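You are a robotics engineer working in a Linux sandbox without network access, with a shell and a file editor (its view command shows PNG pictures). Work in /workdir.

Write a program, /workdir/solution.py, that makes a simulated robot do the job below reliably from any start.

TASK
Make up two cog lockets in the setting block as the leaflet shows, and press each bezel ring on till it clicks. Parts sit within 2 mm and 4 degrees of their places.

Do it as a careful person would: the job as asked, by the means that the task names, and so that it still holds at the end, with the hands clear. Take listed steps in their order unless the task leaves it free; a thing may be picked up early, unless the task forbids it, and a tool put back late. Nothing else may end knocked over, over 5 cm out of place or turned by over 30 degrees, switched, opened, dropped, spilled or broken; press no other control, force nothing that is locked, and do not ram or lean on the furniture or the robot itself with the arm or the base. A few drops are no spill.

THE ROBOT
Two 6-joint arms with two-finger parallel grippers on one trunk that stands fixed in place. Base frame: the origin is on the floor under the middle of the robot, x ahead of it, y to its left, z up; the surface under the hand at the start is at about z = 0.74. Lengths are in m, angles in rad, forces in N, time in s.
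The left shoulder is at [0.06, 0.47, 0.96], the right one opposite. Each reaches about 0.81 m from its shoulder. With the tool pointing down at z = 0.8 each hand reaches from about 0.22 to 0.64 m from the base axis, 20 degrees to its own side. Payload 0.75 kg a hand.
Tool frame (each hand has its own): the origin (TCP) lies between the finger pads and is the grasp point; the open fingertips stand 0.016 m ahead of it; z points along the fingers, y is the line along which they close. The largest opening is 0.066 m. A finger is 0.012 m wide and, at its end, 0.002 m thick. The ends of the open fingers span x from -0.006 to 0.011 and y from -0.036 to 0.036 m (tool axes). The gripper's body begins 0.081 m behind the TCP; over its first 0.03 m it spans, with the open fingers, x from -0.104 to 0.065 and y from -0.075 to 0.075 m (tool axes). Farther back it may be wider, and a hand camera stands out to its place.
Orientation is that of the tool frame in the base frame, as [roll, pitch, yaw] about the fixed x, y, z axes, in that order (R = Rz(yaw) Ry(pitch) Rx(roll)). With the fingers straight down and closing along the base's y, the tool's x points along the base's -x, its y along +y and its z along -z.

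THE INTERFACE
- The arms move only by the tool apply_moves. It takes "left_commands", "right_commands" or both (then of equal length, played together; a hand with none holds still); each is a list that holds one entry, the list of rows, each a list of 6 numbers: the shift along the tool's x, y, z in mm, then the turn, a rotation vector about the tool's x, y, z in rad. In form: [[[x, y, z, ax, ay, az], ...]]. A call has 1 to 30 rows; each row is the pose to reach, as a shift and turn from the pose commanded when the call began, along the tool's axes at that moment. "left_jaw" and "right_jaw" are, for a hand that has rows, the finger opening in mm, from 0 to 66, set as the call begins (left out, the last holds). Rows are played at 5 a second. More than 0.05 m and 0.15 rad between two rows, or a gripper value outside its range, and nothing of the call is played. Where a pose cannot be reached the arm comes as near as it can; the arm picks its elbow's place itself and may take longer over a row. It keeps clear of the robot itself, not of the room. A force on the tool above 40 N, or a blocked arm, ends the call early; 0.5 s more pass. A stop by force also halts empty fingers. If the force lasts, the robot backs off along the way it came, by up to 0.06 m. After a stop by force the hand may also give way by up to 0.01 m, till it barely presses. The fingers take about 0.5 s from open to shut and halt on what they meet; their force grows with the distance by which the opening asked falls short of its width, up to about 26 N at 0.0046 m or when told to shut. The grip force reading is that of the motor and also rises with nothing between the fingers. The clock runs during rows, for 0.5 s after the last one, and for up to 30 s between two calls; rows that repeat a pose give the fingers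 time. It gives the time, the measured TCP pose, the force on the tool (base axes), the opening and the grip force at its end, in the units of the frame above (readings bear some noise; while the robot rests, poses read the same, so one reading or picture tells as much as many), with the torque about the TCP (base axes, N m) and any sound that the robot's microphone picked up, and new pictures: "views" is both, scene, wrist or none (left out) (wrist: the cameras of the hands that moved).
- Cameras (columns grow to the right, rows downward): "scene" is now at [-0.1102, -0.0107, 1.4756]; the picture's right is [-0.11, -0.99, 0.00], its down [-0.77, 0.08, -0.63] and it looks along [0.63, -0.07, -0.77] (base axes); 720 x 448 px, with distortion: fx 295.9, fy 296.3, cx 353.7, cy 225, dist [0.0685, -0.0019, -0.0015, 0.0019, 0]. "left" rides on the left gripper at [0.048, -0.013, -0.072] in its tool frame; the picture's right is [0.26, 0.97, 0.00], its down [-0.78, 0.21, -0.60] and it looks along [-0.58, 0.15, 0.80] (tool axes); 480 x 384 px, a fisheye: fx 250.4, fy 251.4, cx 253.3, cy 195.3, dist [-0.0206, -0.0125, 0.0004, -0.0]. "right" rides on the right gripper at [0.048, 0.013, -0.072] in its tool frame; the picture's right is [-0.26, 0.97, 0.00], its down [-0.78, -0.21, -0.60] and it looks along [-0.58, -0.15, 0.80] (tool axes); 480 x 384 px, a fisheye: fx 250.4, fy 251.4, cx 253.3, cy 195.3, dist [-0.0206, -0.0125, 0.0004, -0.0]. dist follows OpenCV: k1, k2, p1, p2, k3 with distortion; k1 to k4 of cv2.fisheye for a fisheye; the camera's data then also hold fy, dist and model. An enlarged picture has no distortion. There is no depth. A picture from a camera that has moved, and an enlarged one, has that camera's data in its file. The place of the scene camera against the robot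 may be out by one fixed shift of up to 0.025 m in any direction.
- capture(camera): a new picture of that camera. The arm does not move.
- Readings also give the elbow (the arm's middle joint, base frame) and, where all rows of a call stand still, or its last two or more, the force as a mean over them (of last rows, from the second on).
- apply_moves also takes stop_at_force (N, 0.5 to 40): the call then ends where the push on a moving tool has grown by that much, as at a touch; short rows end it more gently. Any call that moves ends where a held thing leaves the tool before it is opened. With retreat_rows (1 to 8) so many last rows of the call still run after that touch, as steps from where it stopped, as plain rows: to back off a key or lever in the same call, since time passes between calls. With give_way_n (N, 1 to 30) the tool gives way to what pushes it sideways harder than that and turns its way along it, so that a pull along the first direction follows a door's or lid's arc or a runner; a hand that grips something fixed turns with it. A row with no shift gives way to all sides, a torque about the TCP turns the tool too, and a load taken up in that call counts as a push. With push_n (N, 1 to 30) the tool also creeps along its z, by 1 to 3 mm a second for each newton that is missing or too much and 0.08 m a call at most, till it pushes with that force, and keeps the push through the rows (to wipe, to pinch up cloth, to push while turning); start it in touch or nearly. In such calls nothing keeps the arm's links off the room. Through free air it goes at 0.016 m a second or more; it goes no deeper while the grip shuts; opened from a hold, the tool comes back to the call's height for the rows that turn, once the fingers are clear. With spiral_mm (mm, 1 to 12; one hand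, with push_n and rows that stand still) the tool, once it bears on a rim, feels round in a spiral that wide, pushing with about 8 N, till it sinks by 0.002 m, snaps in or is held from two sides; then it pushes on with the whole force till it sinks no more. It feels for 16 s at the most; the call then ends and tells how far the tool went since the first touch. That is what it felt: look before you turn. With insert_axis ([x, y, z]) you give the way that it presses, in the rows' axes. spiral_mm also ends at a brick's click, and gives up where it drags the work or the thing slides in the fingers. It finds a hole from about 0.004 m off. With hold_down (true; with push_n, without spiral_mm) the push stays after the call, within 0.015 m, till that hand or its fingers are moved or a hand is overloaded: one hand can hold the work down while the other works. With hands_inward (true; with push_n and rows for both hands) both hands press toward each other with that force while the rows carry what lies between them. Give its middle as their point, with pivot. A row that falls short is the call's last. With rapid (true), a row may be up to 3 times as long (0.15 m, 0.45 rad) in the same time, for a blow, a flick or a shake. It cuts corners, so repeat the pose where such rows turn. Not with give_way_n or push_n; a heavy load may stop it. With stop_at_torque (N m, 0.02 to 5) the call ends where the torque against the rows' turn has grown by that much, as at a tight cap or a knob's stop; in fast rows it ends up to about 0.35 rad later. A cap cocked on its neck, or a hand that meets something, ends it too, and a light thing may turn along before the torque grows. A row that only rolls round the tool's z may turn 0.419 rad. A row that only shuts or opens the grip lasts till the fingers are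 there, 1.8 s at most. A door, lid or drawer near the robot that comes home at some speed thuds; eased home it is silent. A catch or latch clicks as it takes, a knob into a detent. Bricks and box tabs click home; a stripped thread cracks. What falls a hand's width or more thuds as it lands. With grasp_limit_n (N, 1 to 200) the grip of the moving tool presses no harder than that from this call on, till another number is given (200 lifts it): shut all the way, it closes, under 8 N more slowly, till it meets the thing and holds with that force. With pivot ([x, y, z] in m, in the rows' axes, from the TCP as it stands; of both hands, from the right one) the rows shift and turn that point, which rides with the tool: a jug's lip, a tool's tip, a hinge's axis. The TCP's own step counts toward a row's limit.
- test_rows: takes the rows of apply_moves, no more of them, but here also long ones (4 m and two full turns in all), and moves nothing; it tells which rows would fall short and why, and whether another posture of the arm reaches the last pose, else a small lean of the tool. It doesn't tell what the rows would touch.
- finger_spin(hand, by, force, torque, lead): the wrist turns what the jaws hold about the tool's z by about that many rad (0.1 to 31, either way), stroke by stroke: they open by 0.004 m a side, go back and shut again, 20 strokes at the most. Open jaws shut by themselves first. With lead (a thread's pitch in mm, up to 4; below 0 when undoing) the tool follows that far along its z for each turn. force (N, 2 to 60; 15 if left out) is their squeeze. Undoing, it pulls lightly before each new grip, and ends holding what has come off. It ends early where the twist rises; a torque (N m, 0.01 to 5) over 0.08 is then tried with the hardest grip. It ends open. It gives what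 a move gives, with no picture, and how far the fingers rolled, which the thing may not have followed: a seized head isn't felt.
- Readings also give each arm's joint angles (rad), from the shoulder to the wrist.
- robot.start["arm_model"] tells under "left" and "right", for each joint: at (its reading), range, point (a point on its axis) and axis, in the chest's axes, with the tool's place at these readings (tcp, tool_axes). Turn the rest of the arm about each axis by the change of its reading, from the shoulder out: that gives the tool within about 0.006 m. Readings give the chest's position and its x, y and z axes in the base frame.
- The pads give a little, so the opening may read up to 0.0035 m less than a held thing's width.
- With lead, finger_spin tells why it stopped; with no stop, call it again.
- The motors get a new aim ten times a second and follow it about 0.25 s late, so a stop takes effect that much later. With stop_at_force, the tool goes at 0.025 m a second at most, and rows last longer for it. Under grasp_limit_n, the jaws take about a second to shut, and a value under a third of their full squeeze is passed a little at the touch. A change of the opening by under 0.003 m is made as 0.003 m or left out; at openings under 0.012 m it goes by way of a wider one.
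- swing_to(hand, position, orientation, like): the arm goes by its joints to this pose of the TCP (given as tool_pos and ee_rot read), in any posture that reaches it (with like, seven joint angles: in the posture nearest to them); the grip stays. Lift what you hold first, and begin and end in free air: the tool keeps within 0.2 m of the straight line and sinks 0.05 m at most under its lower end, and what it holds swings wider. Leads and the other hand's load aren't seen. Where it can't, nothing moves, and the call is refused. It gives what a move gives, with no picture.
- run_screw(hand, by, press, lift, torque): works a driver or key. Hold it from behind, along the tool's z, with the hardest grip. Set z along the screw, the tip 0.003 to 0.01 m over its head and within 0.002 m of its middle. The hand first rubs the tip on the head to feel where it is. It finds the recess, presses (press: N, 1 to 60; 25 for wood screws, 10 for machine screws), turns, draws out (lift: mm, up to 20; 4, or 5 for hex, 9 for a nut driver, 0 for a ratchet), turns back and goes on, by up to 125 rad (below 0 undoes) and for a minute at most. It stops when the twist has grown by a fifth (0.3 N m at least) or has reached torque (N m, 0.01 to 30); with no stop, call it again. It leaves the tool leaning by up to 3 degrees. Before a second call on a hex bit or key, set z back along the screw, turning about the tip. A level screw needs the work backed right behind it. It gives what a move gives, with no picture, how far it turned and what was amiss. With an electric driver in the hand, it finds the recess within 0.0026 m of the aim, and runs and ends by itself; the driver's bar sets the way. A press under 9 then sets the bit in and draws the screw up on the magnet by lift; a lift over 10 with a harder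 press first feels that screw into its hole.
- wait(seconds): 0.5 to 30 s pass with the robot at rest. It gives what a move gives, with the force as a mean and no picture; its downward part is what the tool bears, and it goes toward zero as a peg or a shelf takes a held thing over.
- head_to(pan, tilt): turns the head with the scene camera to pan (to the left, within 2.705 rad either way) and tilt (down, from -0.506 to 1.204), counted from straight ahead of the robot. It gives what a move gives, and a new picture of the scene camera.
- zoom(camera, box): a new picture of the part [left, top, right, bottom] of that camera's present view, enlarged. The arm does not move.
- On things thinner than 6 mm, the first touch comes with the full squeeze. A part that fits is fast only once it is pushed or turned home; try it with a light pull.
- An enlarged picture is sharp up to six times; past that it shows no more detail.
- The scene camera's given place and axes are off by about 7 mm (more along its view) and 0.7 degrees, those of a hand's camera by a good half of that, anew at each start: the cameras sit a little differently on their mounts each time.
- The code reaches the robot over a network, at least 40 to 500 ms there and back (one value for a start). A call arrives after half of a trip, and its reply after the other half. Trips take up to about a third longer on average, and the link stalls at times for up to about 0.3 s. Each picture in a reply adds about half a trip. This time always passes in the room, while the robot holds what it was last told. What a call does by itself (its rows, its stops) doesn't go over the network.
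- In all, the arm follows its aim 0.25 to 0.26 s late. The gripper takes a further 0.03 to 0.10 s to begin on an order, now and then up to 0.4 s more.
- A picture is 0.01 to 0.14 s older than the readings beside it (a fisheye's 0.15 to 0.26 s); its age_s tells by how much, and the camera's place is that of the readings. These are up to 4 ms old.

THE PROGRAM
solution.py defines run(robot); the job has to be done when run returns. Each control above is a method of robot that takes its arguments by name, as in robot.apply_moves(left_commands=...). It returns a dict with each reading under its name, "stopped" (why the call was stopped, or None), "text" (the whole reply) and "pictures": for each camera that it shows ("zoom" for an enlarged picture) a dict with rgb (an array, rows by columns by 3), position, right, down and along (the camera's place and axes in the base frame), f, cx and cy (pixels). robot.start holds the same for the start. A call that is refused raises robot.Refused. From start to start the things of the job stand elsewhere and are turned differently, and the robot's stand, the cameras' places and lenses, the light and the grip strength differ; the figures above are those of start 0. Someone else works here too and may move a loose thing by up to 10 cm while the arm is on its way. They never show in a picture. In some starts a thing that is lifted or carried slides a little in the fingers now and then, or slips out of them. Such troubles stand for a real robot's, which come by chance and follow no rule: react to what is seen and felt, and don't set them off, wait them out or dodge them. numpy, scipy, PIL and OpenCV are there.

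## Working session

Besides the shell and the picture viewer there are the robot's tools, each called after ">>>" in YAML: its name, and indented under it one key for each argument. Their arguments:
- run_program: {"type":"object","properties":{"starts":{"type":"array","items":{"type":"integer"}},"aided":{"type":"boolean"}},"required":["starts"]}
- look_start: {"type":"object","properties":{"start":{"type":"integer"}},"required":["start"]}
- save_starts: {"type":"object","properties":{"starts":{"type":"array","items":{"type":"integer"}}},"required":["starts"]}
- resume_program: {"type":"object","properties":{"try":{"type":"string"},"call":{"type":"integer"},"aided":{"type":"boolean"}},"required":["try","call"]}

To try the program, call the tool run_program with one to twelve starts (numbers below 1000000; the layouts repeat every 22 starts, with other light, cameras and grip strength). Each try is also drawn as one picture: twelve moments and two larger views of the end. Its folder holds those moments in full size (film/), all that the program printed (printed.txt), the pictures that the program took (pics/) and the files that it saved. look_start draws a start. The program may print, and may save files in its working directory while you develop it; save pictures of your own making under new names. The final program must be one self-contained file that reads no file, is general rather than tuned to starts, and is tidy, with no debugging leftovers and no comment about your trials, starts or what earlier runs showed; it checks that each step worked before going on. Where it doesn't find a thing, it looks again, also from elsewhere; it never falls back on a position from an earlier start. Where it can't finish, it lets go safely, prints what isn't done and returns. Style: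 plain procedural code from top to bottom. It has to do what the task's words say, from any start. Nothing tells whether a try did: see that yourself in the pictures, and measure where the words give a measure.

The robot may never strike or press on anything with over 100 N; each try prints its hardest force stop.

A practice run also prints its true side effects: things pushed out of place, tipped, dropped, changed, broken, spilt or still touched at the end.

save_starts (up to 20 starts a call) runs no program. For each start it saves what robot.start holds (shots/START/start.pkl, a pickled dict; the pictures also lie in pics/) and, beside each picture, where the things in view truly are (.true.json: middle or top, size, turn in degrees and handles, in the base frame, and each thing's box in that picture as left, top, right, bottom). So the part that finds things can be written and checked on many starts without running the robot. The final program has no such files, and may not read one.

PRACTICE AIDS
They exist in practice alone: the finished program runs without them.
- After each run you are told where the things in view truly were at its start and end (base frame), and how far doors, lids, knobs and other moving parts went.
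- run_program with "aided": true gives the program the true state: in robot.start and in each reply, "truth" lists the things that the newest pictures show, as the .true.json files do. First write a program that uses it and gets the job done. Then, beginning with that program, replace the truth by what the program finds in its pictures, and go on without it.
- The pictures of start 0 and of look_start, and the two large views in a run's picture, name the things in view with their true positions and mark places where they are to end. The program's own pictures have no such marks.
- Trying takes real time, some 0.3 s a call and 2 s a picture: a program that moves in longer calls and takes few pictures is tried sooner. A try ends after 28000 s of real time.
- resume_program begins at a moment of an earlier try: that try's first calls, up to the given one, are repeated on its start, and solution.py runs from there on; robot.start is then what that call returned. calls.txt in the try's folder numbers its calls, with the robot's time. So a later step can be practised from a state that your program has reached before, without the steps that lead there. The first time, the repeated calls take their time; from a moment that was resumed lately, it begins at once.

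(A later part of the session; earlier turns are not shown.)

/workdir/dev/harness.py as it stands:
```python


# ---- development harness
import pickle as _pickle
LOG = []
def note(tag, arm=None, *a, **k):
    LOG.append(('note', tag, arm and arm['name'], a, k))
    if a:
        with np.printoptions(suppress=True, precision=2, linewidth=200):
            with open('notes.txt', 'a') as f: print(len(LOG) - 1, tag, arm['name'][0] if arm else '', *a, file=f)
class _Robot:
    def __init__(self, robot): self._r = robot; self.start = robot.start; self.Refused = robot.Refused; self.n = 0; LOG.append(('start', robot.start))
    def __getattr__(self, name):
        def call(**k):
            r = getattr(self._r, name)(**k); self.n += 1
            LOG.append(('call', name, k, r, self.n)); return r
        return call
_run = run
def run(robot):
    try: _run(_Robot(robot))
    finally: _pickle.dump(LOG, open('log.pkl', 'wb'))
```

```bash
cd /workdir; ls; ls dev src; wc -l src/*; cat dev/build.sh
```

```text
dev
pics
runs
shots
solution.py
src
start0
dev:
after.py
aids.py
ba.py
ba2.py
ba3.py
build.sh
e1.py
e2.py
e3.py
e4.py
finds.py
fing.py
fing2.py
fing3.py
fing4.py
harness.py
lib0.py
loose.py
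mont.py
prof.py
prof2.py
seekv.py
src_023
src_024
src_029
t.py
t1.py
t10.py
t11.py
t12.py
t13.py
t14.py
t15.py
t16.py
t17.py
t18.py
t19.py
t2.py
t20.py
t21.py
t22.py
t23.py
t24.py
t25.py
t26.py
t27.py
t28.py
t29.py
t3.py
t30.py
t31.py
t32.py
t33.py
t34.py
t35.py
t36.py
t37.py
t38.py
t39.py
t4.py
t40.py
t41.py
t42.py
t43.py
t44.py
t45.py
t5.py
t50.py
t51.py
t52.py
t53.py
t54.py
t55.py
t56.py
t57.py
t58.py
t59.py
t6.py
t60.py
t7.py
t8.py
t9.py
x1.py
x10.py
x11.py
x12.py
x2.py
x3.py
x4.py
x5.py
x6.py
x7.py
x8.py
x9.py
y1.py
y2.py
y3.py

src:
a_base.py
b_vision.py
bb_room.py
c_arm.py
d_look.py
z_run.py
  115 src/a_base.py
  283 src/b_vision.py
   59 src/bb_room.py
  180 src/c_arm.py
  172 src/d_look.py
  405 src/z_run.py
 1214 total
#!/bin/sh
# usage: build.sh TASKFILE [odds of practice drops]
cd /workdir; (cat $(LC_ALL=C ls src/[a-y]*.py) ${1:-src/z_run.py} dev/aids.py; echo "DROP_ODDS = dict(${2})"; cat dev/harness.py) > solution.py; python3 -c "import ast;ast.parse(open('/workdir/solution.py').read())"
```

```bash
cd /workdir; cat src/a_base.py src/b_vision.py
```

```text
"""Makes up two cog lockets in the setting block with two arms and their hand cameras.

The board frame has its origin on the table under the middle of the setting block, x away from
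the robot, y to the left and z up. Lengths are in m and angles in rad.
"""
import cv2
import numpy as np
from scipy.ndimage import gaussian_filter1d, uniform_filter1d
from scipy.spatial.transform import Rotation

MM = 0.001
UP = np.array([0.0, 0.0, 1.0])
TABLE_HEIGHT = 0.74

# The tops of the job board and the setting block: near edge, far edge, half length and height.
BOARD = MM * np.array([-74.3, 144.4, 279.3, 9])
BLOCK = MM * np.array([-41.7, 41.7, 89.8, 29.3])
POCKET = MM * np.array([0, 45, 31])    # the middle of the left pocket's floor
POCKET_RADIUS, RING_RADIUS, RING_TOP = 26 * MM, 30.6 * MM, 4 * MM    # the white ring round a pocket

# The parts, in the leaflet's order. stand: where the left one's lowest edge lies at first; post: the
# radius of what it stands on; hollow: how far that reaches up into it; radius and edge: the size of
# its rim; grip: how far the fingers reach under it; seat: how high it ends over the pocket's floor.
PARTS = {
    'case': dict(stand=(-15, 145, 19), post=15, hollow=0, radius=25.6, edge=7.4, grip=2, seat=0),
    'disc': dict(stand=(-15, 225, 21), post=11.8, hollow=0, radius=20, edge=1, grip=7, seat=4.7),
    'cog': dict(stand=(97, 65, 21), post=11.8, hollow=0, radius=19.5, edge=2, grip=6.5, seat=5.7),
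    'lens': dict(stand=(80, 145, 21), post=11.8, hollow=0, radius=19.9, edge=3, grip=6, seat=8.5),
    'bezel': dict(stand=(80, 228, 21), post=23, hollow=4, radius=25.3, edge=5.5, grip=3, seat=7.4),
}
PARTS = {kind: {key: MM * np.array(value) for key, value in part.items()} for kind, part in PARTS.items()}
PERIOD = {'case': 2 * np.pi, 'cog': np.pi / 3}    # the turn after which these look the same again
INSIDE = ('disc', 'cog', 'lens')
NECK_BORE, NECK_RADIUS, NECK_TOP = 20.5 * MM, 22.8 * MM, 11.5 * MM    # the case's neck
NECK_GRIP = 9.4 * MM    # the height at which the fingers take a case that is in its pocket
BAIL = np.array([29.3, 0, 7.4]) * MM
SIDES = {-1: 'right', 1: 'left'}

# The lowest corner of a leaning finger, and the other end of its tip (tool frame, y left out).
CORNER = np.array([-0.8 * MM, 0.0, 16 * MM])
TIP_END = np.array([8.7 * MM, 0.0, 16 * MM])

# What rises outward across an edge, as weights of the logarithms of red, green and blue.
TO_BLUE = np.array([-0.5, 0.0, 0.5])
TO_LIGHT = np.array([0.17, 0.17, 0.17])
TO_RED = np.array([1.0, -1.0, 0.0])
TO_BOARD = TO_BLUE - TO_LIGHT
OFF_COPPER = TO_BLUE - TO_RED - 0.5 * TO_LIGHT

JOINTS = [0, 1, 3, 4, 5, 6]
STIFFNESS = np.array([200, 200, 210, 30, 95, 10])    # of the joints, in N m for each rad
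ZOOM_BOX = [135, 70, 375, 262]
CLEAR, CRUISE = 53 * MM, 74 * MM    # a height over all that is on the board, and the command that keeps it
LIFT = np.array([0, -0.034, -0.024, 0, 0, 0])    # takes up the friction of shoulder and elbow, so that no lift begins with a dip
DESCENT = MM * np.array([8, 5, 3, 2, 1.5, 1, 0.5, 0])    # the last rows of a descent, as heights


class Trouble(Exception):
    """A step that could not be done."""


# ---------------------------------------------------------------- poses

def turn(vector):
    return cv2.Rodrigues(np.asarray(vector, float))[0]


def turn_vector(rotation):
    return Rotation.from_matrix(rotation).as_rotvec()


def pose(rotation, position):
    result = np.eye(4)
    result[:3, :3], result[:3, 3] = rotation, position
    return result


def shift(vector):
    return pose(np.eye(3), vector)


def inverse(frame):
    return pose(frame[:3, :3].T, -frame[:3, :3].T @ frame[:3, 3])


def apply(frame, points):
    return np.asarray(points) @ frame[:3, :3].T + frame[:3, 3]


def level(position, yaw):
    return pose(turn(yaw * UP), position)


def yaw_of(frame):
    return np.arctan2(frame[1, 0], frame[0, 0])


def tilt_of(frame):
    return np.arccos(min(1, frame[2, 2]))


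def wrapped(angle, period):
    return (angle + period / 2) % period - period / 2


def grid(centre, reach, step):
    steps = np.arange(-reach, reach + step / 2, step)
    return centre + np.array([(x, y, 0) for x in steps for y in steps if np.hypot(x, y) <= reach])


def motion(twist, pivot):
    rotation = turn(twist[3:])
    return pose(rotation, pivot - rotation @ pivot + twist[:3])


# ---------------------------------------------------------------- pictures

def camera_pose(picture):
    axes = np.column_stack([picture['right'], picture['down'], picture['along']])
    left, _, right = np.linalg.svd(axes)
    return pose(left @ right, picture['position'])


def project(picture, points):
    """Pixels of points given in the camera's frame."""
    x, y, z = np.moveaxis(points, -1, 0)
    if picture.get('model') == 'fisheye':
        radius = np.hypot(x, y) + 1e-12
        angle = np.arctan2(radius, z)
        scale = angle * np.polyval([*picture['dist'][::-1], 1], angle ** 2) / radius
        x, y = x * scale, y * scale
    else:
        x, y = x / np.maximum(z, 1e-3), y / np.maximum(z, 1e-3)
        if 'dist' in picture:
            k1, k2, p1, p2, k3 = picture['dist']
            r2 = x * x + y * y
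            scale = np.polyval([k3, k2, k1, 1], r2)
            x, y = (x * scale + 2 * p1 * x * y + p2 * (r2 + 2 * x * x),
                    y * scale + 2 * p2 * x * y + p1 * (r2 + 2 * y * y))
    return np.stack([picture['f'] * x + picture['cx'], picture.get('fy', picture['f']) * y + picture['cy']], -1)


def sample(image, pixels):
    pixels = pixels.astype(np.float32)
    return cv2.remap(image.astype(np.float32), pixels[..., 0], pixels[..., 1], cv2.INTER_LINEAR)


def tone(rgb, weights):
    return (np.log(rgb + 15.0) * weights).sum(-1)


def top_view(picture, camera, centre, half, step):
    """The picture as seen from above on the level of centre; rows run along x, columns along y."""
    x, y = (np.arange(-round(h / step), round(h / step) + 1) * step for h in half)
    places = np.stack(np.meshgrid(x, y, [0.0], indexing='ij'), -1)[:, :, 0] + centre
    return sample(picture['rgb'], project(picture, apply(inverse(camera), places))), places


# An outline is an array with a row for each edge point: its place, its direction (anticlockwise
# from above) and what rises outward across it.

def line(start, end, rise, count=40):
    start, end = np.array(start, float), np.array(end, float)
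    along = (end - start) / np.linalg.norm(end - start)
    return np.column_stack([np.linspace(start, end, count + 2)[1:-1], np.tile([*along, *rise], (count, 1))])


def circle(centre, radius, rise, count=90):
    angle = np.arange(count) * 2 * np.pi / count
    out = np.column_stack([np.cos(angle), np.sin(angle), 0 * angle])
    return np.column_stack([centre + radius * out, np.cross(UP, out), np.tile(rise, (count, 1))])


def rectangle(size, rise):
    near, far, half, height = size
    corners = np.array([(near, -half, height), (far, -half, height), (far, half, height), (near, half, height)])
    return np.vstack([line(a, b, rise, int(np.linalg.norm(b - a) / (2.5 * MM)))
                      for a, b in zip(corners, np.roll(corners, -1, 0))])


def far_side(outline, eye):
    """The part of a top face's outline whose wall is turned away from the eye."""
    return outline[((eye - outline[:, :3]) * np.cross(outline[:, 3:6], UP)).sum(1) < 0]


def moved(frame, outline):
    return np.column_stack([apply(frame, outline[:, :3]), outline[:, 3:6] @ frame[:3, :3].T, outline[:, 6:]])


def find_edges(picture, pixels, normals, rises, reach):
    """How far along its normal each edge lies in the picture, and whether it is there at all."""
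    steps = np.arange(-reach - 3, reach + 3.1, 0.5)
    rgb = sample(picture['rgb'], pixels[:, None] + steps[:, None] * normals[:, None])
    blur = 2 * np.clip(reach / 7, 0.9, 3)
    profile = tone(rgb, rises[:, None])
    slope = gaussian_filter1d(profile, blur, axis=1, order=1) * blur
    score = slope
    if reach <= 4:
        score = np.linalg.norm(gaussian_filter1d(rgb, blur, axis=1, order=1), axis=2) * (slope > 0)
    best = (score * (1 - 0.4 * (steps / reach) ** 2))[:, 6:-6].argmax(1) + 6
    rows = np.arange(len(best))
    before, peak, after = (score[rows, best + k] for k in (-1, 0, 1))
    fine = np.clip(0.5 * (before - after) / np.minimum(before - 2 * peak + after, -1e-9), -1, 1)
    return steps[best] + 0.5 * fine, (slope[rows, best] > 0.015) & (np.abs(steps[best]) < reach)


def fit_outlines(view, bodies, reaches):
    """The motions that lay outlines on a view's edges, and the share of each that then fits.

    A body is an outline, a pivot, and how far it is likely to shift and to turn about the pivot on
    each axis. Further bodies ride on the first.
    """
    picture, to_camera = view['picture'], inverse(view['camera'])
    height, width = view['hidden'].shape
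    outlines, pivots, slack = zip(*bodies)
    owner = np.repeat(range(len(bodies)), [len(outline) for outline in outlines])
    twist = np.zeros(6 * len(bodies))

    def motions(twist):
        first, *others = map(motion, twist.reshape(-1, 6) * slack, pivots)
        return [first] + [first @ other for other in others]

    def placed(twist):
        return np.vstack([moved(to_camera @ change, outline) for change, outline in zip(motions(twist), outlines)])

    def misses(twist):
        return (project(picture, placed(twist)[seen, :3]) * normals).sum(1) - goals

    for reach in reaches:
        now = placed(twist)
        pixels = project(picture, now[:, :3])
        seen = (now[:, 2] > 0.02) & (pixels > 6).all(1) & (pixels < [width - 7, height - 7]).all(1)
        seen[seen] = ~view['hidden'][pixels[seen, 1].astype(int), pixels[seen, 0].astype(int)]
        if seen.sum() < 20:
            return motions(0 * twist), [0.0] * len(bodies)
        now, pixels = now[seen], pixels[seen]
        along = project(picture, now[:, :3] + 1e-4 * now[:, 3:6]) - pixels
        normals = along[:, ::-1] * [-1, 1] / np.linalg.norm(along, axis=1)[:, None]
        offsets, found = find_edges(picture, pixels, normals, now[:, 6:], reach)
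        goals, scale = (pixels * normals).sum(1) + offsets, max(0.4, reach / 5)
        slopes = np.column_stack([(misses(twist + 1e-3 * unit) + offsets) / 1e-3 for unit in np.eye(len(twist))])
        for _ in range(6):
            miss = misses(twist)
            weights = found / (1 + (miss / scale) ** 2) / (4 * scale) ** 2
            twist -= np.linalg.solve(slopes.T @ (slopes * weights[:, None]) + np.eye(len(twist)),
                                     slopes.T @ (weights * miss) + twist)
    fits = found & (np.abs(misses(twist)) < 1.2)
    return motions(twist), [fits[owner[seen] == k].sum() / max(40, np.sum(owner[seen] == k)) for k in range(len(bodies))]


def finger_outline(opening):
    """The edges by which the fingertips stand out in the hand camera's picture (tool frame)."""
    edges = []
    for side in (1, -1):
        across = np.array([0, side * opening / 2, 0])
        corner, end = CORNER + across, TIP_END + across
        back = end + [0, side * 3.2 * MM, 0]
        for a, b in ((corner + 18 * MM * np.array([-0.36, side * 0.10, -1]), corner), (corner, end),
                     (back, back + 12 * MM * np.array([0.215, side * 0.40, -1]))):
            edges.append(line(*(a, b)[::-side], TO_LIGHT, 20))
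    return np.vstack(edges)


def finger_mask(picture, mount, opening):
    """The pixels of a hand camera's picture that the fingers or the lens's rim may cover."""
    mask = np.zeros(picture['rgb'].shape[:2], np.uint8)
    hull = MM * np.array([(11, -1, 17), (-2, -1, 17), (11, 5, 17), (-2, 5, 17),
                          (-30, 3, -55), (22, 0, -55), (28, 36, -55), (-30, 45, -55)])
    for side in (1, -1):
        points = (hull + [0, opening / 2, 0]) * [1, side, 1]
        pixels = np.clip(project(picture, apply(inverse(mount), points)), -5000, 5000)
        cv2.fillConvexPoly(mask, cv2.convexHull(pixels.astype(np.int32)), 1)
    if picture.get('model') == 'fisheye':
        rows, columns = np.indices(mask.shape)
        mask[np.hypot(columns - picture['cx'], rows - picture['cy']) > 0.98 * picture['f']] = 1
    return cv2.dilate(mask, np.ones((7, 7), np.uint8)) > 0


def stand_place(kind, side):
    return PARTS[kind]['stand'] * [1, side, 1]


def pocket_place(side):
    return POCKET * [1, side, 1]


def hole(centre, radius, rise, count=30):
    return circle(centre, radius, rise, count) * [1, 1, 1, -1, -1, -1, 1, 1, 1]


def ring_outline():
    """The outer edge of a pocket's white ring, about the middle of the pocket's floor."""
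    return circle(RING_TOP * UP, RING_RADIUS, -TO_LIGHT, 120)


def block_outline():
    rings = [moved(shift(pocket_place(side)), ring_outline()) for side in (1, -1)]
    return np.vstack(rings + [rectangle(BLOCK, TO_BLUE + TO_LIGHT)])


def rim_outline(kind):
    """A part's rim as it stands out against the board or the block."""
    radius = PARTS[kind]['radius'] - MM * {'cog': 1.3, 'bezel': 0.6}.get(kind, 0)
    return circle(PARTS[kind]['edge'] * UP, radius, OFF_COPPER if kind == 'cog' else TO_BOARD, 60)


def windows_outline():
    window = hole(MM * np.array([0, 10.2, 2]), 3.95 * MM, OFF_COPPER)
    return np.vstack([moved(level(0, np.radians(60 * k)), window) for k in range(6)])


def part_outline(kind):
    """The sharpest edges of a part from above, about the middle of its underside."""
    top, radius = PARTS[kind]['edge'] * UP, PARTS[kind]['radius']
    if kind == 'case':
        body, loop = circle(top, radius, TO_BOARD, 120), circle(BAIL, 5.3 * MM, TO_BOARD, 40)
        return np.vstack([body[6:-5], loop[loop[:, 0] > 27 * MM], hole(BAIL, 2.7 * MM, TO_BOARD)])
    if kind == 'cog':
        tooth = MM * np.array([(16.8, -2.1, 2), (19.5, -1.25, 2), (19.5, 1.25, 2), (16.8, 2.1, 2)])
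        tooth = np.vstack([line(a, b, OFF_COPPER, 3) for a, b in zip(tooth, tooth[1:])])
        return np.vstack([moved(level(0, np.radians(20 * k - 3)), tooth) for k in range(18)] + [windows_outline()])
    return circle(top, 18.5 * MM if kind == 'bezel' else radius, TO_BLUE, 120)


def board_outline(taken, eye):
    """All that stands out on the board, where taken names the parts that have left their stands."""
    edges = [rectangle(BOARD, -TO_BLUE)]
    for side in (1, -1):
        for kind, part in PARTS.items():
            place = stand_place(kind, side)
            if (kind, side) in taken or kind == 'lens':
                edges.append(far_side(circle(place + part['hollow'] * UP, part['post'], TO_BLUE, 40), eye))
            elif kind != 'cog':
                edges.append(far_side(circle(place + part['edge'] * UP, part['radius'], TO_BLUE, 60), eye))
    return np.vstack(edges)


def edge_scores(view, outline, poses, blur=2):
    """How well an outline lies on a view's edges at each of these poses."""
    picture = view['picture']
    slopes = np.dstack(np.gradient(cv2.GaussianBlur(tone(picture['rgb'], outline[0, 6:]), (0, 0), 1.2))[::-1])
    slopes *= ~view['hidden'][..., None] / (np.linalg.norm(slopes, axis=2, keepdims=True) + 0.01)
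    frames = inverse(view['camera']) @ poses
    pixels, ahead = (project(picture, points @ frames[:, :3, :3].transpose(0, 2, 1) + frames[:, None, :3, 3])
                     for points in (outline[:, :3], outline[:, :3] + 1e-4 * outline[:, 3:6]))
    normals = (ahead - pixels)[..., ::-1] * [-1, 1] / np.linalg.norm(ahead - pixels, axis=2, keepdims=True)
    return (sample(cv2.GaussianBlur(slopes, (0, 0), blur), pixels) * normals).sum(2).mean(1)


def best_turn(view, outline, frame, period, step=0.02):
    """A pose turned about its own axis until an outline lies best on the edges, and how well."""
    poses = frame @ np.array([level(0, yaw) for yaw in np.arange(-period / 2, (period + step) / 2, step)])
    scores = edge_scores(view, outline, poses)
    return poses[scores.argmax()], scores.max()


def band_tones(view, centre, inner, outer, rise):
    """A tone all round a level band, with a row for each radius and a column for each 5 degrees."""
    points = np.array([circle(centre, radius * MM, rise, 72)[:, :3] for radius in np.linspace(inner, outer, 20)])
    return tone(sample(view['picture']['rgb'], project(view['picture'], apply(inverse(view['camera']), points))), rise)


def find_neck(view, near, reach=2.5 * MM):
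    """The middle of a case's underside, by the dark line round its neck, and how clear that is."""
    step, top = 0.1 * MM, near + (NECK_TOP - 0.2 * MM) * UP
    half = [NECK_RADIUS + reach + 2 * MM] * 2
    rgb, places = top_view(view['picture'], view['camera'], top, half, step)
    clear, _ = top_view(dict(view['picture'], rgb=~view['hidden']), view['camera'], top, half, step)
    light = tone(rgb, TO_LIGHT)
    dark = np.clip((cv2.GaussianBlur(light, (0, 0), 4) - cv2.GaussianBlur(light, (0, 0), 1.2)) / 0.015, -1, 1) * clear
    radii = np.hypot(*np.indices((481, 481)) - 240) * step
    rings = [np.exp(-((radii - NECK_RADIUS - more * MM) / (0.12 * MM)) ** 2) for more in (-0.2, 0, 0.2)]
    score = np.max([cv2.filter2D(dark, -1, ring / ring.sum()) for ring in rings], 0)
    score -= np.linalg.norm(places - top, axis=2) > reach
    return near + places.reshape(-1, 3)[score.argmax()] - top, score.max()


def find_board(picture):
    """The board frame in the base frame, roughly, from a picture of the head's camera."""
    step, middle = 4 * MM, np.array([0.5, 0, TABLE_HEIGHT + BOARD[3]])
    rgb, places = top_view(picture, camera_pose(picture), middle, (0.5, 0.9), step)
    navy = 1.0 * ((tone(rgb, TO_BLUE) > 0.1) & (rgb[..., 2] > 1.15 * rgb[..., 1]))
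    wood = 1.0 * (tone(rgb, TO_BLUE) < -0.05)
    x, y = np.meshgrid(*[np.arange(-85, 86) * step] * 2, indexing='ij')
    best, frame = 0.32, None
    for yaw in np.radians(np.arange(-40, 41, 2)):
        ahead, aside = x * np.cos(yaw) + y * np.sin(yaw), y * np.cos(yaw) - x * np.sin(yaw)
        beyond = np.maximum(np.maximum(BOARD[0] - ahead, ahead - BOARD[1]), np.abs(aside) - BOARD[2])
        inside, around = (part / part.sum() for part in (beyond < 0, (beyond > 0) & (beyond < 25 * MM)))
        score = cv2.filter2D(navy, -1, inside - around) * cv2.filter2D(wood, -1, around)
        if score.max() > best:
            best = score.max()
            frame = level(places.reshape(-1, 3)[score.argmax()] - BOARD[3] * UP, yaw)
    if frame is None:
        raise Trouble('the job board is not in view')
    return frame
```

```bash
cd /workdir; cat src/bb_room.py src/c_arm.py
```

```text
# ---------------------------------------------------------------- what stands on the board

def seat_place(job, side):
    return apply(job['block'], pocket_place(side))


def round_things(job):
    """The middle of the top and the radius of each known round thing; later ones lie over earlier ones."""
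    for side in SIDES:
        seat = seat_place(job, side)
        yield from [(seat + RING_TOP * UP, RING_RADIUS), (seat, POCKET_RADIUS)]
        for kind, part in PARTS.items():
            yield stand_place(kind, side) + part['hollow'] * UP, part['post']
            if (kind, side) not in job['taken']:
                yield stand_place(kind, side) + part['edge'] * UP, part['radius']
            if (kind, side) in job['done']:
                yield seat + (part['seat'] + part['edge']) * UP, part['radius']
                if kind == 'case':
                    yield from [(seat + NECK_TOP * UP, NECK_RADIUS), (seat + PARTS['disc']['seat'] * UP, NECK_BORE)]


def height_map(job):
    """The heights of all that is known, on a grid of 1 mm about the board's origin."""
    x, y = MM * (np.indices((1001, 1001)) - 500)
    heights = np.zeros(x.shape)
    for frame, (near, far, half, top) in ((job['board'], BOARD), (job['block'], BLOCK)):
        ahead, aside, _ = np.moveaxis(apply(inverse(frame), np.dstack([x, y, 0 * x])), -1, 0)
        heights[(ahead > near) & (ahead < far) & (np.abs(aside) < half)] = top
    for top, radius in round_things(job):
        heights[np.hypot(x - top[0], y - top[1]) < radius] = top[2]
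    return heights


def height_at(heights, points):
    cells = np.clip(np.round(points / MM).astype(int) + 500, 0, 1000)
    return heights[cells[..., 0], cells[..., 1]]


def widened(heights, margin):
    size = 2 * round(margin / MM) + 1
    return cv2.dilate(heights, cv2.getStructuringElement(cv2.MORPH_ELLIPSE, (size, size)))


def resting_poses(heights, kind, places):
    """For each place, the lowest pose of a part with its middle over it, level or leaning."""
    part = PARTS[kind]
    underside = np.vstack([circle(part['hollow'] * (share < 0.9) * UP, share * part['radius'], UP, 24)[:, :3]
                           for share in (0.55, 0.8, 0.98)])
    leans = [lean for tilt in np.arange(0.09, 0.85, 0.09) for lean in circle(0, tilt, UP, 16)[:, :3]]
    poses = np.tile(shift(UP), (len(places), 1, 1))
    poses[:, :2, 3] = places[:, :2]
    for rotation in map(turn, [np.zeros(3)] + leans):
        points = underside @ rotation.T
        height = (height_at(heights, places[:, None] + points) - points[:, 2]).max(1)
        lower = height < poses[:, 2, 3] - 0.02 * MM
        poses[lower, :3, :3], poses[lower, 2, 3] = rotation, height[lower]
    return poses


# ---------------------------------------------------------------- arms
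# A hand's frame lies midway between the lowest corners of its leaning fingers; it is level, with
# x the way the fingers lean and y the line along which they close.

def tool_in_hand(lean):
    rotation = turn([0, -lean, 0]) @ np.diag([1.0, -1.0, -1.0])
    return pose(rotation, -rotation @ CORNER)


def read_tool(reply, name):
    return pose(Rotation.from_euler('xyz', reply[name + '_ee_rot']).as_matrix(), reply[name + '_tool_pos'])


def forward(arm, angles):
    """The tool's pose at these joint angles, and its Jacobian."""
    frame, axes, points = arm['chest'], [], []
    for axis, point, change in zip(arm['axes'], arm['points'], angles - arm['zero']):
        axes.append(frame[:3, :3] @ axis)
        points.append(apply(frame, point))
        frame = frame @ motion(np.r_[0, 0, 0, axis * change], point)
    frame = frame @ arm['tool']
    return frame, np.hstack([np.cross(axes, frame[:3, 3] - points), axes]).T


def joint_angles(arm, tool, angles):
    """The joint angles, near those given, that put the tool at this pose."""
    for _ in range(100):
        frame, jacobian = forward(arm, angles)
        error = np.r_[tool[:3, 3] - frame[:3, 3], turn_vector(tool[:3, :3] @ frame[:3, :3].T)]
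        if np.abs(error).max() < 1e-6:
            return angles
        step = np.linalg.solve(jacobian.T @ jacobian + 1e-7 * np.eye(6), jacobian.T @ error)
        angles = angles + step * min(1, 0.3 / np.abs(step).max())
    raise Trouble(f"the {arm['name']} arm cannot reach its goal")


def read_angles(arm, reply):
    name = arm['name']
    return joint_angles(arm, read_tool(reply, name), np.array(reply[name + '_joint angles'])[JOINTS])


def make_arm(robot, name):
    start = robot.start
    model = start['arm_model'][name]
    axes = np.array(model['axis'])[JOINTS]
    left, _, right = np.linalg.svd(np.array(model['tool_axes']).T)
    arm = dict(robot=robot, name=name, side=1 if name == 'left' else -1, reply=start,
               chest=pose(np.array(start['chest axes']).T, start['chest position']),
               axes=axes / np.linalg.norm(axes, axis=1)[:, None], points=np.array(model['point'])[JOINTS],
               zero=np.array(model['at'])[JOINTS], tool=pose(left @ right, model['tcp']),
               fingers=np.eye(4), lag=np.zeros(6), lean=0.45, load=None, parked=False)
    arm['board'] = arm['to_board'] = shift(-TABLE_HEIGHT * UP)
    arm['shoulder'] = apply(arm['chest'], arm['points'][1])
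    arm['command'] = read_angles(arm, start)
    arm['mount'] = inverse(read_tool(start, name)) @ camera_pose(start['pictures'][name])
    return arm


def opening(arm):
    return arm['reply'][arm['name'] + '_grip_width']


def hand_in_tool(arm):
    return arm['fingers'] @ inverse(tool_in_hand(arm['lean']))


def hand_now(arm):
    return arm['to_board'] @ read_tool(arm['reply'], arm['name']) @ hand_in_tool(arm)


def camera_now(arm):
    return arm['to_board'] @ read_tool(arm['reply'], arm['name']) @ arm['mount']


def bearing(arm, place):
    """The direction from the arm's shoulder to a place on the board, and the distance."""
    x, y, _ = place - apply(arm['board'], arm['shoulder'])
    return np.arctan2(y, x), np.hypot(x, y)


def angles_for(arm, hand):
    """The joint angles for a hand's pose on the board, with the camera on the far side."""
    tool = inverse(arm['to_board']) @ hand @ inverse(hand_in_tool(arm))
    x, y, _ = tool[:3, 3] - arm['shoulder']
    angles = joint_angles(arm, tool, np.array([-arm['side'] * np.arctan2(y, x), 0.9, 1.2, 0, 0.9, -2.8]))
    return angles + [0, 0, 0, 0, 0, 2 * np.pi * (angles[5] < -3.5)]


def play(arm, path, jaw=None, **options):
    """Commands the arm through these joint angles, a row for each."""
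    name = arm['name']
    if jaw is not None:
        options[name + '_jaw'] = float(np.clip(jaw / MM, 0, 66))
    for first in range(0, len(path), 24):
        piece, origin = path[first:first + 24], inverse(forward(arm, arm['command'])[0])
        steps = [origin @ forward(arm, angles)[0] for angles in piece]
        rows = [np.r_[step[:3, 3] / MM, turn_vector(step[:3, :3])].tolist() for step in steps]
        try:
            arm['reply'] = arm['robot'].apply_moves(**{name + '_commands': [rows]}, **options)
        except arm['robot'].Refused as refusal:
            raise Trouble(f'a move of the {name} arm was refused: {refusal}')
        arm['command'] = piece[-1]
        if arm['reply']['stopped']:
            arm['command'] = read_angles(arm, arm['reply'])
            return False
    return True


def ramp(arm, start, end, step=25 * MM):
    """Joint angles from start to end in rows short enough."""
    a, b = forward(arm, start)[0], forward(arm, end)[0]
    count = int(np.ceil(max(1, np.linalg.norm(a[:3, 3] - b[:3, 3]) / step, np.abs(end - start).sum() / 0.14)))
    return list(np.linspace(start, end, count + 1)[1:])


def go(arm, path, jaw=None):
    """Moves the arm from where it is through these joint angles, which must not end in a stop."""
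    if not play(arm, ramp(arm, arm['command'], path[0]) + path[1:], jaw):
        raise Trouble(f"the {arm['name']} arm was stopped: {arm['reply']['stopped']}")


def travel(arm, hand, jaw=None):
    """Moves the hand to a pose; friction may leave it some 0.02 m higher or lower."""
    go(arm, [angles_for(arm, hand) + arm['lag']], jaw)


def upward(arm, angles):
    """How the joints turn for each metre that the hand rises."""
    return np.linalg.solve(hand_jacobian(arm, angles), [0, 0, 1, 0, 0, 0])


def rise(arm, height=CLEAR):
    """Lifts the hand until it reads as at least this high over the table."""
    for lead, more in ((1, -8 * MM), (0, 4 * MM), (0, 4 * MM), (0, 4 * MM)):
        short, start = height - hand_now(arm)[2, 3], arm['command'] + lead * LIFT
        if short > 0:
            go(arm, [start] + ramp(arm, start, start + max(0, short + more) * upward(arm, start)))


def descend(arm, hand):
    """Lifts the hand a little and lowers it onto a pose, so that the joints lag alike each time."""
    low = angles_for(arm, hand) + arm['lag']
    up = upward(arm, low - arm['lag'])
    go(arm, [low + LIFT, low + LIFT + 7 * MM * up] + [low + height * up for height in DESCENT])
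    return hand[:3, 3] - hand_now(arm)[:3, 3]


def hand_jacobian(arm, angles):
    tool, jacobian = forward(arm, angles)
    lever = tool[:3, :3] @ hand_in_tool(arm)[:3, 3]
    axes = arm['to_board'][:3, :3]
    return np.vstack([axes @ (jacobian[:3] + np.cross(jacobian[3:].T, lever).T), axes @ jacobian[3:]])


def settle(arm, hand, across, along, give=4 * MM):
    """Descends onto a pose again and again, learning the joints' lag, until the hand reads as there.

    It ends early where the hand stays too high though told to go lower by give: it rests on something.
    The waist sticks when it is to turn very little, so the other joints make up for it.
    """
    goal, before = angles_for(arm, hand), arm['lag']
    jacobian = hand_jacobian(arm, goal) * np.array([1, 1, 1, 0.02, 0.02, 0.02])[:, None]
    for _ in range(25):
        miss = descend(arm, hand)
        note('   settle', arm, -miss / MM, arm['lag'] * 1000)
        if miss[2] < -along and jacobian[2] @ (before - arm['lag']) > give:
            arm['lag'] = before
            note('BLOCKED', arm, -miss / MM)
            return
        change = np.linalg.lstsq(jacobian[:, 1:], jacobian @ (goal - read_angles(arm, arm['reply'])), rcond=None)[0]
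        arm['lag'] = arm['lag'] + np.r_[0, change] * (0.9 if np.linalg.norm(miss) > 3 * MM else 0.35)
        if np.hypot(*miss[:2]) < across and abs(miss[2]) < along:
            return


def set_jaw(arm, jaw, rows=2, ease=0.0, **options):
    """Moves the fingers; ease takes that much of the downward pull off the shoulder and elbow."""
    play(arm, [arm['command'] + ease * upward(arm, arm['command']) * [0, 1, 1, 0, 0, 0]] * rows, jaw, **options)
```

```bash
cd /workdir; cat src/d_look.py
```

```text
# ---------------------------------------------------------------- looking

def take_view(arm, picture):
    """A hand camera's picture with the camera's and the hand's pose and the pixels that are hidden."""
    hidden = finger_mask(picture, inverse(arm['fingers']) @ arm['mount'], opening(arm))
    return dict(picture=picture, camera=camera_now(arm), hand=hand_now(arm), hidden=hidden)


def close_up(arm):
    """An enlarged view of what lies between the fingers."""
    view = take_view(arm, arm['robot'].zoom(camera=arm['name'], box=ZOOM_BOX)['pictures']['zoom'])
    note('close_up', arm, view=view)
    return view


def covered(view, points):
    """The same view with the pixels of a convex thing hidden as well."""
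    pixels = project(view['picture'], apply(inverse(view['camera']), points)).clip(-5000, 5000)
    return dict(view, hidden=cv2.fillConvexPoly(np.uint8(view['hidden']), cv2.convexHull(pixels.astype(np.int32)), 1) > 0)


def behind(view, load):
    """The same view with the pixels of a held part hidden as well."""
    part = PARTS[load['kind']]
    return covered(view, apply(view['hand'] @ load['held'], circle(part['edge'] * UP, part['radius'] + 0.8 * MM, UP)[:, :3]))


def locate(view, outline, guess, depth=2 * MM, reaches=(10, 6, 4, 3)):
    """The pose of a thing that lies near a guess, and the share of its outline that fits."""
    tip = min(0.08, tilt_of(guess))
    slack = [3 * MM, 3 * MM, depth + tip * 20 * MM, tip, tip, 0.05]
    (change,), (share,) = fit_outlines(view, [(moved(guess, outline), guess[:3, 3], slack)], reaches)
    note('  locate', None, round(share, 2), (change @ guess)[:3, 3] / MM, round(np.degrees(yaw_of(change @ guess)), 1), round(np.degrees(tilt_of(change @ guess))), outline=moved(change @ guess, outline))
    return change @ guess, share


def fit_board(view, job, offset):
    """How far off a view's camera is, how the block stands, and the shares of both that fit."""
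    eye = apply(offset, view['camera'][:3, 3])
    board = board_outline(job['taken'], eye), apply(offset @ view['camera'], [0, 0, 0.11]), [0.01] * 3 + [0.05] * 3
    block = far_side(moved(job['block'], block_outline()), eye), job['block'][:3, 3], [6 * MM, 6 * MM, 0, 0, 0, 0.05]
    changes, shares = fit_outlines(dict(view, camera=offset @ view['camera']), [board, block], (30, 30, 20, 12, 6, 4, 3))
    return shares, inverse(changes[0]) @ offset, inverse(changes[0]) @ changes[1] @ job['block']


def look(arm, job, spread=0.0):
    """Finds from a wide view where the hand truly is over the board, and where the block stands."""
    view = take_view(arm, arm['robot'].capture(camera=arm['name'])['pictures'][arm['name']])
    if arm['load']:
        view = behind(view, arm['load'])
    for reach in (spread, spread + 0.04):
        fits = [fit_board(view, job, shift(offset)) for offset in grid(np.zeros(3), reach, 0.02)]
        shares, error, block = max(fits, key=lambda fit: fit[0])
        if shares[0] > 0.7:
            break
    note('look', arm, np.array(shares), (error @ view['hand'] - view['hand'])[:3, 3] / MM, np.degrees(turn_vector(error[:3, :3])), 'block', block[:2, 3] / MM, round(np.degrees(yaw_of(block)), 1), view=dict(view), error=error, taken=set(job['taken']), block=job['block'])
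    if shares[0] < (0.75 if spread else 0.5):
        raise Trouble('the board was not recognised')
    arm['to_board'] = error @ arm['to_board']
    if shares[1] > 0.7:
        job['block'] = block
    return {**view, 'camera': camera_now(arm), 'hand': hand_now(arm), 'block seen': shares[1] > 0.7}


def find_fingers(arm):
    """Measures where the fingers are against the hand's camera, over the bare table."""
    arm['lean'] = 0.15
    for aside, height in ((0.26, 0.12), (0.18, 0.12), (0.26, 0.16), (0.32, 0.14)):
        place = np.array([-0.135, arm['side'] * aside, height])
        hand = level(place, bearing(arm, place)[0] + arm['side'] * 0.25)
        travel(arm, shift(0.08 * UP) @ hand, jaw=45 * MM)
        travel(arm, hand)
        picture = arm['robot'].zoom(camera=arm['name'], box=ZOOM_BOX)['pictures']['zoom']
        view = dict(picture=picture, camera=arm['mount'], hidden=np.zeros(picture['rgb'].shape[:2], bool))
        fingers = finger_outline(opening(arm)), CORNER, [6 * MM] * 3 + [0.01] * 3
        (change,), (share,) = fit_outlines(view, [fingers], (45, 45, 30, 20, 10, 6, 4, 3))
        note('fingers', arm, share, (apply(change, CORNER) - CORNER) / MM)
        if share > 0.8:
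            arm['fingers'] = change
            return
    raise Trouble(f"the {arm['name']} fingers were not recognised")


def find_pocket(view, job, side):
    """The pose of the middle of a pocket's floor."""
    eye = apply(inverse(job['block']), view['camera'][:3, 3])
    edges = moved(shift(-pocket_place(side)), far_side(rectangle(BLOCK, TO_BLUE + TO_LIGHT), eye))
    guess = job['block'] @ shift(pocket_place(side))
    pocket, share = locate(view, np.vstack([ring_outline(), edges]), guess, reaches=(14, 8, 6, 4, 3))
    if share < 0.4:
        raise Trouble('the pocket was not recognised')
    return pocket


def find_part(view, job, kind, near, reach):
    """How a part lies within reach of a place, or None."""
    rim, outline, places = rim_outline(kind), part_outline(kind), grid(near, reach, 1 * MM)
    if kind in INSIDE:
        places = places[np.min([np.hypot(*(places - seat_place(job, side))[:, :2].T) for side in SIDES], 0) > 4 * MM]
    poses = resting_poses(height_map(job), kind, places)
    likely = poses[np.argsort(-edge_scores(view, rim, poses))[:12]]
    rough, share = locate(view, rim, likely[0], depth=1 * MM)
    nearest = poses[np.linalg.norm(poses[:, :3, 3] - near, axis=1).argmin()]
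    guesses = [best_turn(view, outline, guess, PERIOD.get(kind, 0))[0] for guess in (nearest, rough, *likely[::3])]
    fine, fits = max((locate(view, outline, guess, depth=1 * MM) for guess in guesses), key=lambda fit: round(fit[1], 1))
    note('find_part', None, kind, round(share, 2), round(fits, 2), fine[:3, 3] / MM, round(np.degrees(tilt_of(fine))), near=near, reach=reach, job=dict(job, taken=set(job['taken']), done=set(job['done'])))
    return fine if fits > 0.67 else rough if share > 0.6 else None


def find_offset(view, job, kind, seat):
    """How far off its seat a part lies that has caught on the neck, and how clear its rim is there."""
    rim, places = rim_outline(kind), grid(seat, 21 * MM, 1 * MM)
    rim[:, 6:] = {'disc': TO_BLUE, 'cog': OFF_COPPER, 'lens': -TO_BLUE}[kind]
    poses = resting_poses(height_map(job), kind, places[np.linalg.norm(places - seat, axis=1) > 1.5 * MM])
    scores = edge_scores(view, rim, poses, 1.5)
    return (poses[scores.argmax(), :3, 3] - seat)[:2], scores.max()


def inspect(view, job, kind, side):
    """How far a part lies off its seat, in x and y: zero where it is in, None where it is not there."""
    pocket = find_pocket(view, job, side)[:3, 3]
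    neck, clear = find_neck(view, pocket)
    play_room = np.linalg.norm(neck - pocket)
    if clear > 0.5 and play_room < 1 * MM and kind != 'bezel':
        job['necks'][side] = neck - pocket
    seat = pocket + job['necks'][side]
    note('inspect', None, kind, side, round(clear, 2), (neck - pocket) / MM, truth(None, kind, side), seat=seat, pocket=pocket, truth=true_pose(kind, side), job=dict(job, taken=set(job['taken']), done=set(job['done'])))

    def against_ring(height, inner, outer, rise):
        white = np.median(band_tones(view, pocket + RING_TOP * UP, 28, 30, rise))
        return band_tones(view, seat + height * UP, inner, outer, rise) - white

    blue, red, light = (np.median(against_ring(7 * MM, 2, 15, rise)) for rise in (TO_BLUE, TO_RED, TO_LIGHT))
    note('  tones', None, round(blue, 2), round(red, 2), round(light, 2))
    if not {'case': light > -0.62, 'disc': blue < -0.35, 'cog': red > 0.36, 'lens': blue > -0.6, 'bezel': clear < 0.45}[kind]:
        return None
    if kind == 'case':
        if clear > 0.4 and play_room < 1.4 * MM:
            return np.zeros(2)
        neck, clear = find_neck(view, pocket + 2 * MM * UP, 8 * MM)
        note('  offset', None, (neck - pocket) / MM, round(clear, 2))
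        return (neck - pocket)[:2] if clear > 0.25 else None
    if kind == 'bezel':
        found, share = locate(view, part_outline(kind), level(seat + 9.5 * MM * UP, 0))
        return np.zeros(2) if share > 0.5 and np.hypot(*(found[:3, 3] - seat)[:2]) < 2 * MM else None
    offset, score = find_offset(view, job, kind, seat)
    if kind == 'lens':
        band, limit = against_ring(7.7 * MM, 18, 22, TO_BLUE), blue - 0.13
    else:
        band, limit = against_ring(NECK_TOP, 21, 22.3, TO_BLUE), -0.45
    margin = uniform_filter1d(band.mean(0), 8, mode='wrap').min() - limit
    note('  offset', None, offset / MM, round(score, 2), round(margin, 2))
    return offset * (margin < 0 or kind == 'lens' and score > 0.22)


def find_turns(view, job, side):
    """How far the case, and the cog if it is in, are turned against the block."""
    seat = find_pocket(view, job, side) @ shift(job['necks'][side])
    centre = seat
    if ('bezel', side) in job['done']:
        found, share = locate(view, part_outline('bezel'), seat @ shift(8 * MM * UP), depth=4 * MM)
        centre = level(found[:3, 3] * [1, 1, 0] + seat[:3, 3] * UP, yaw_of(seat)) if share > 0.6 else seat
    bail, score = best_turn(view, hole(BAIL, 2.7 * MM, -TO_LIGHT), centre, PERIOD['case'], 0.004)
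    if score < 0.3:
        raise Trouble("the case's bail was not recognised")
    turns = [yaw_of(inverse(seat) @ bail)]
    if ('cog', side) in job['done']:
        guess, _ = best_turn(view, windows_outline(), centre @ shift(PARTS['cog']['seat'] * UP), PERIOD['cog'])
        cog, share = locate(view, windows_outline(), guess, depth=4 * MM)
        turns += [yaw_of(inverse(seat) @ cog)] * int(share > 0.6)
    note('turns', None, side, round(score, 2), np.degrees(turns), truth(None, 'case', side), truth(None, 'cog', side))
    return np.array(turns)
```

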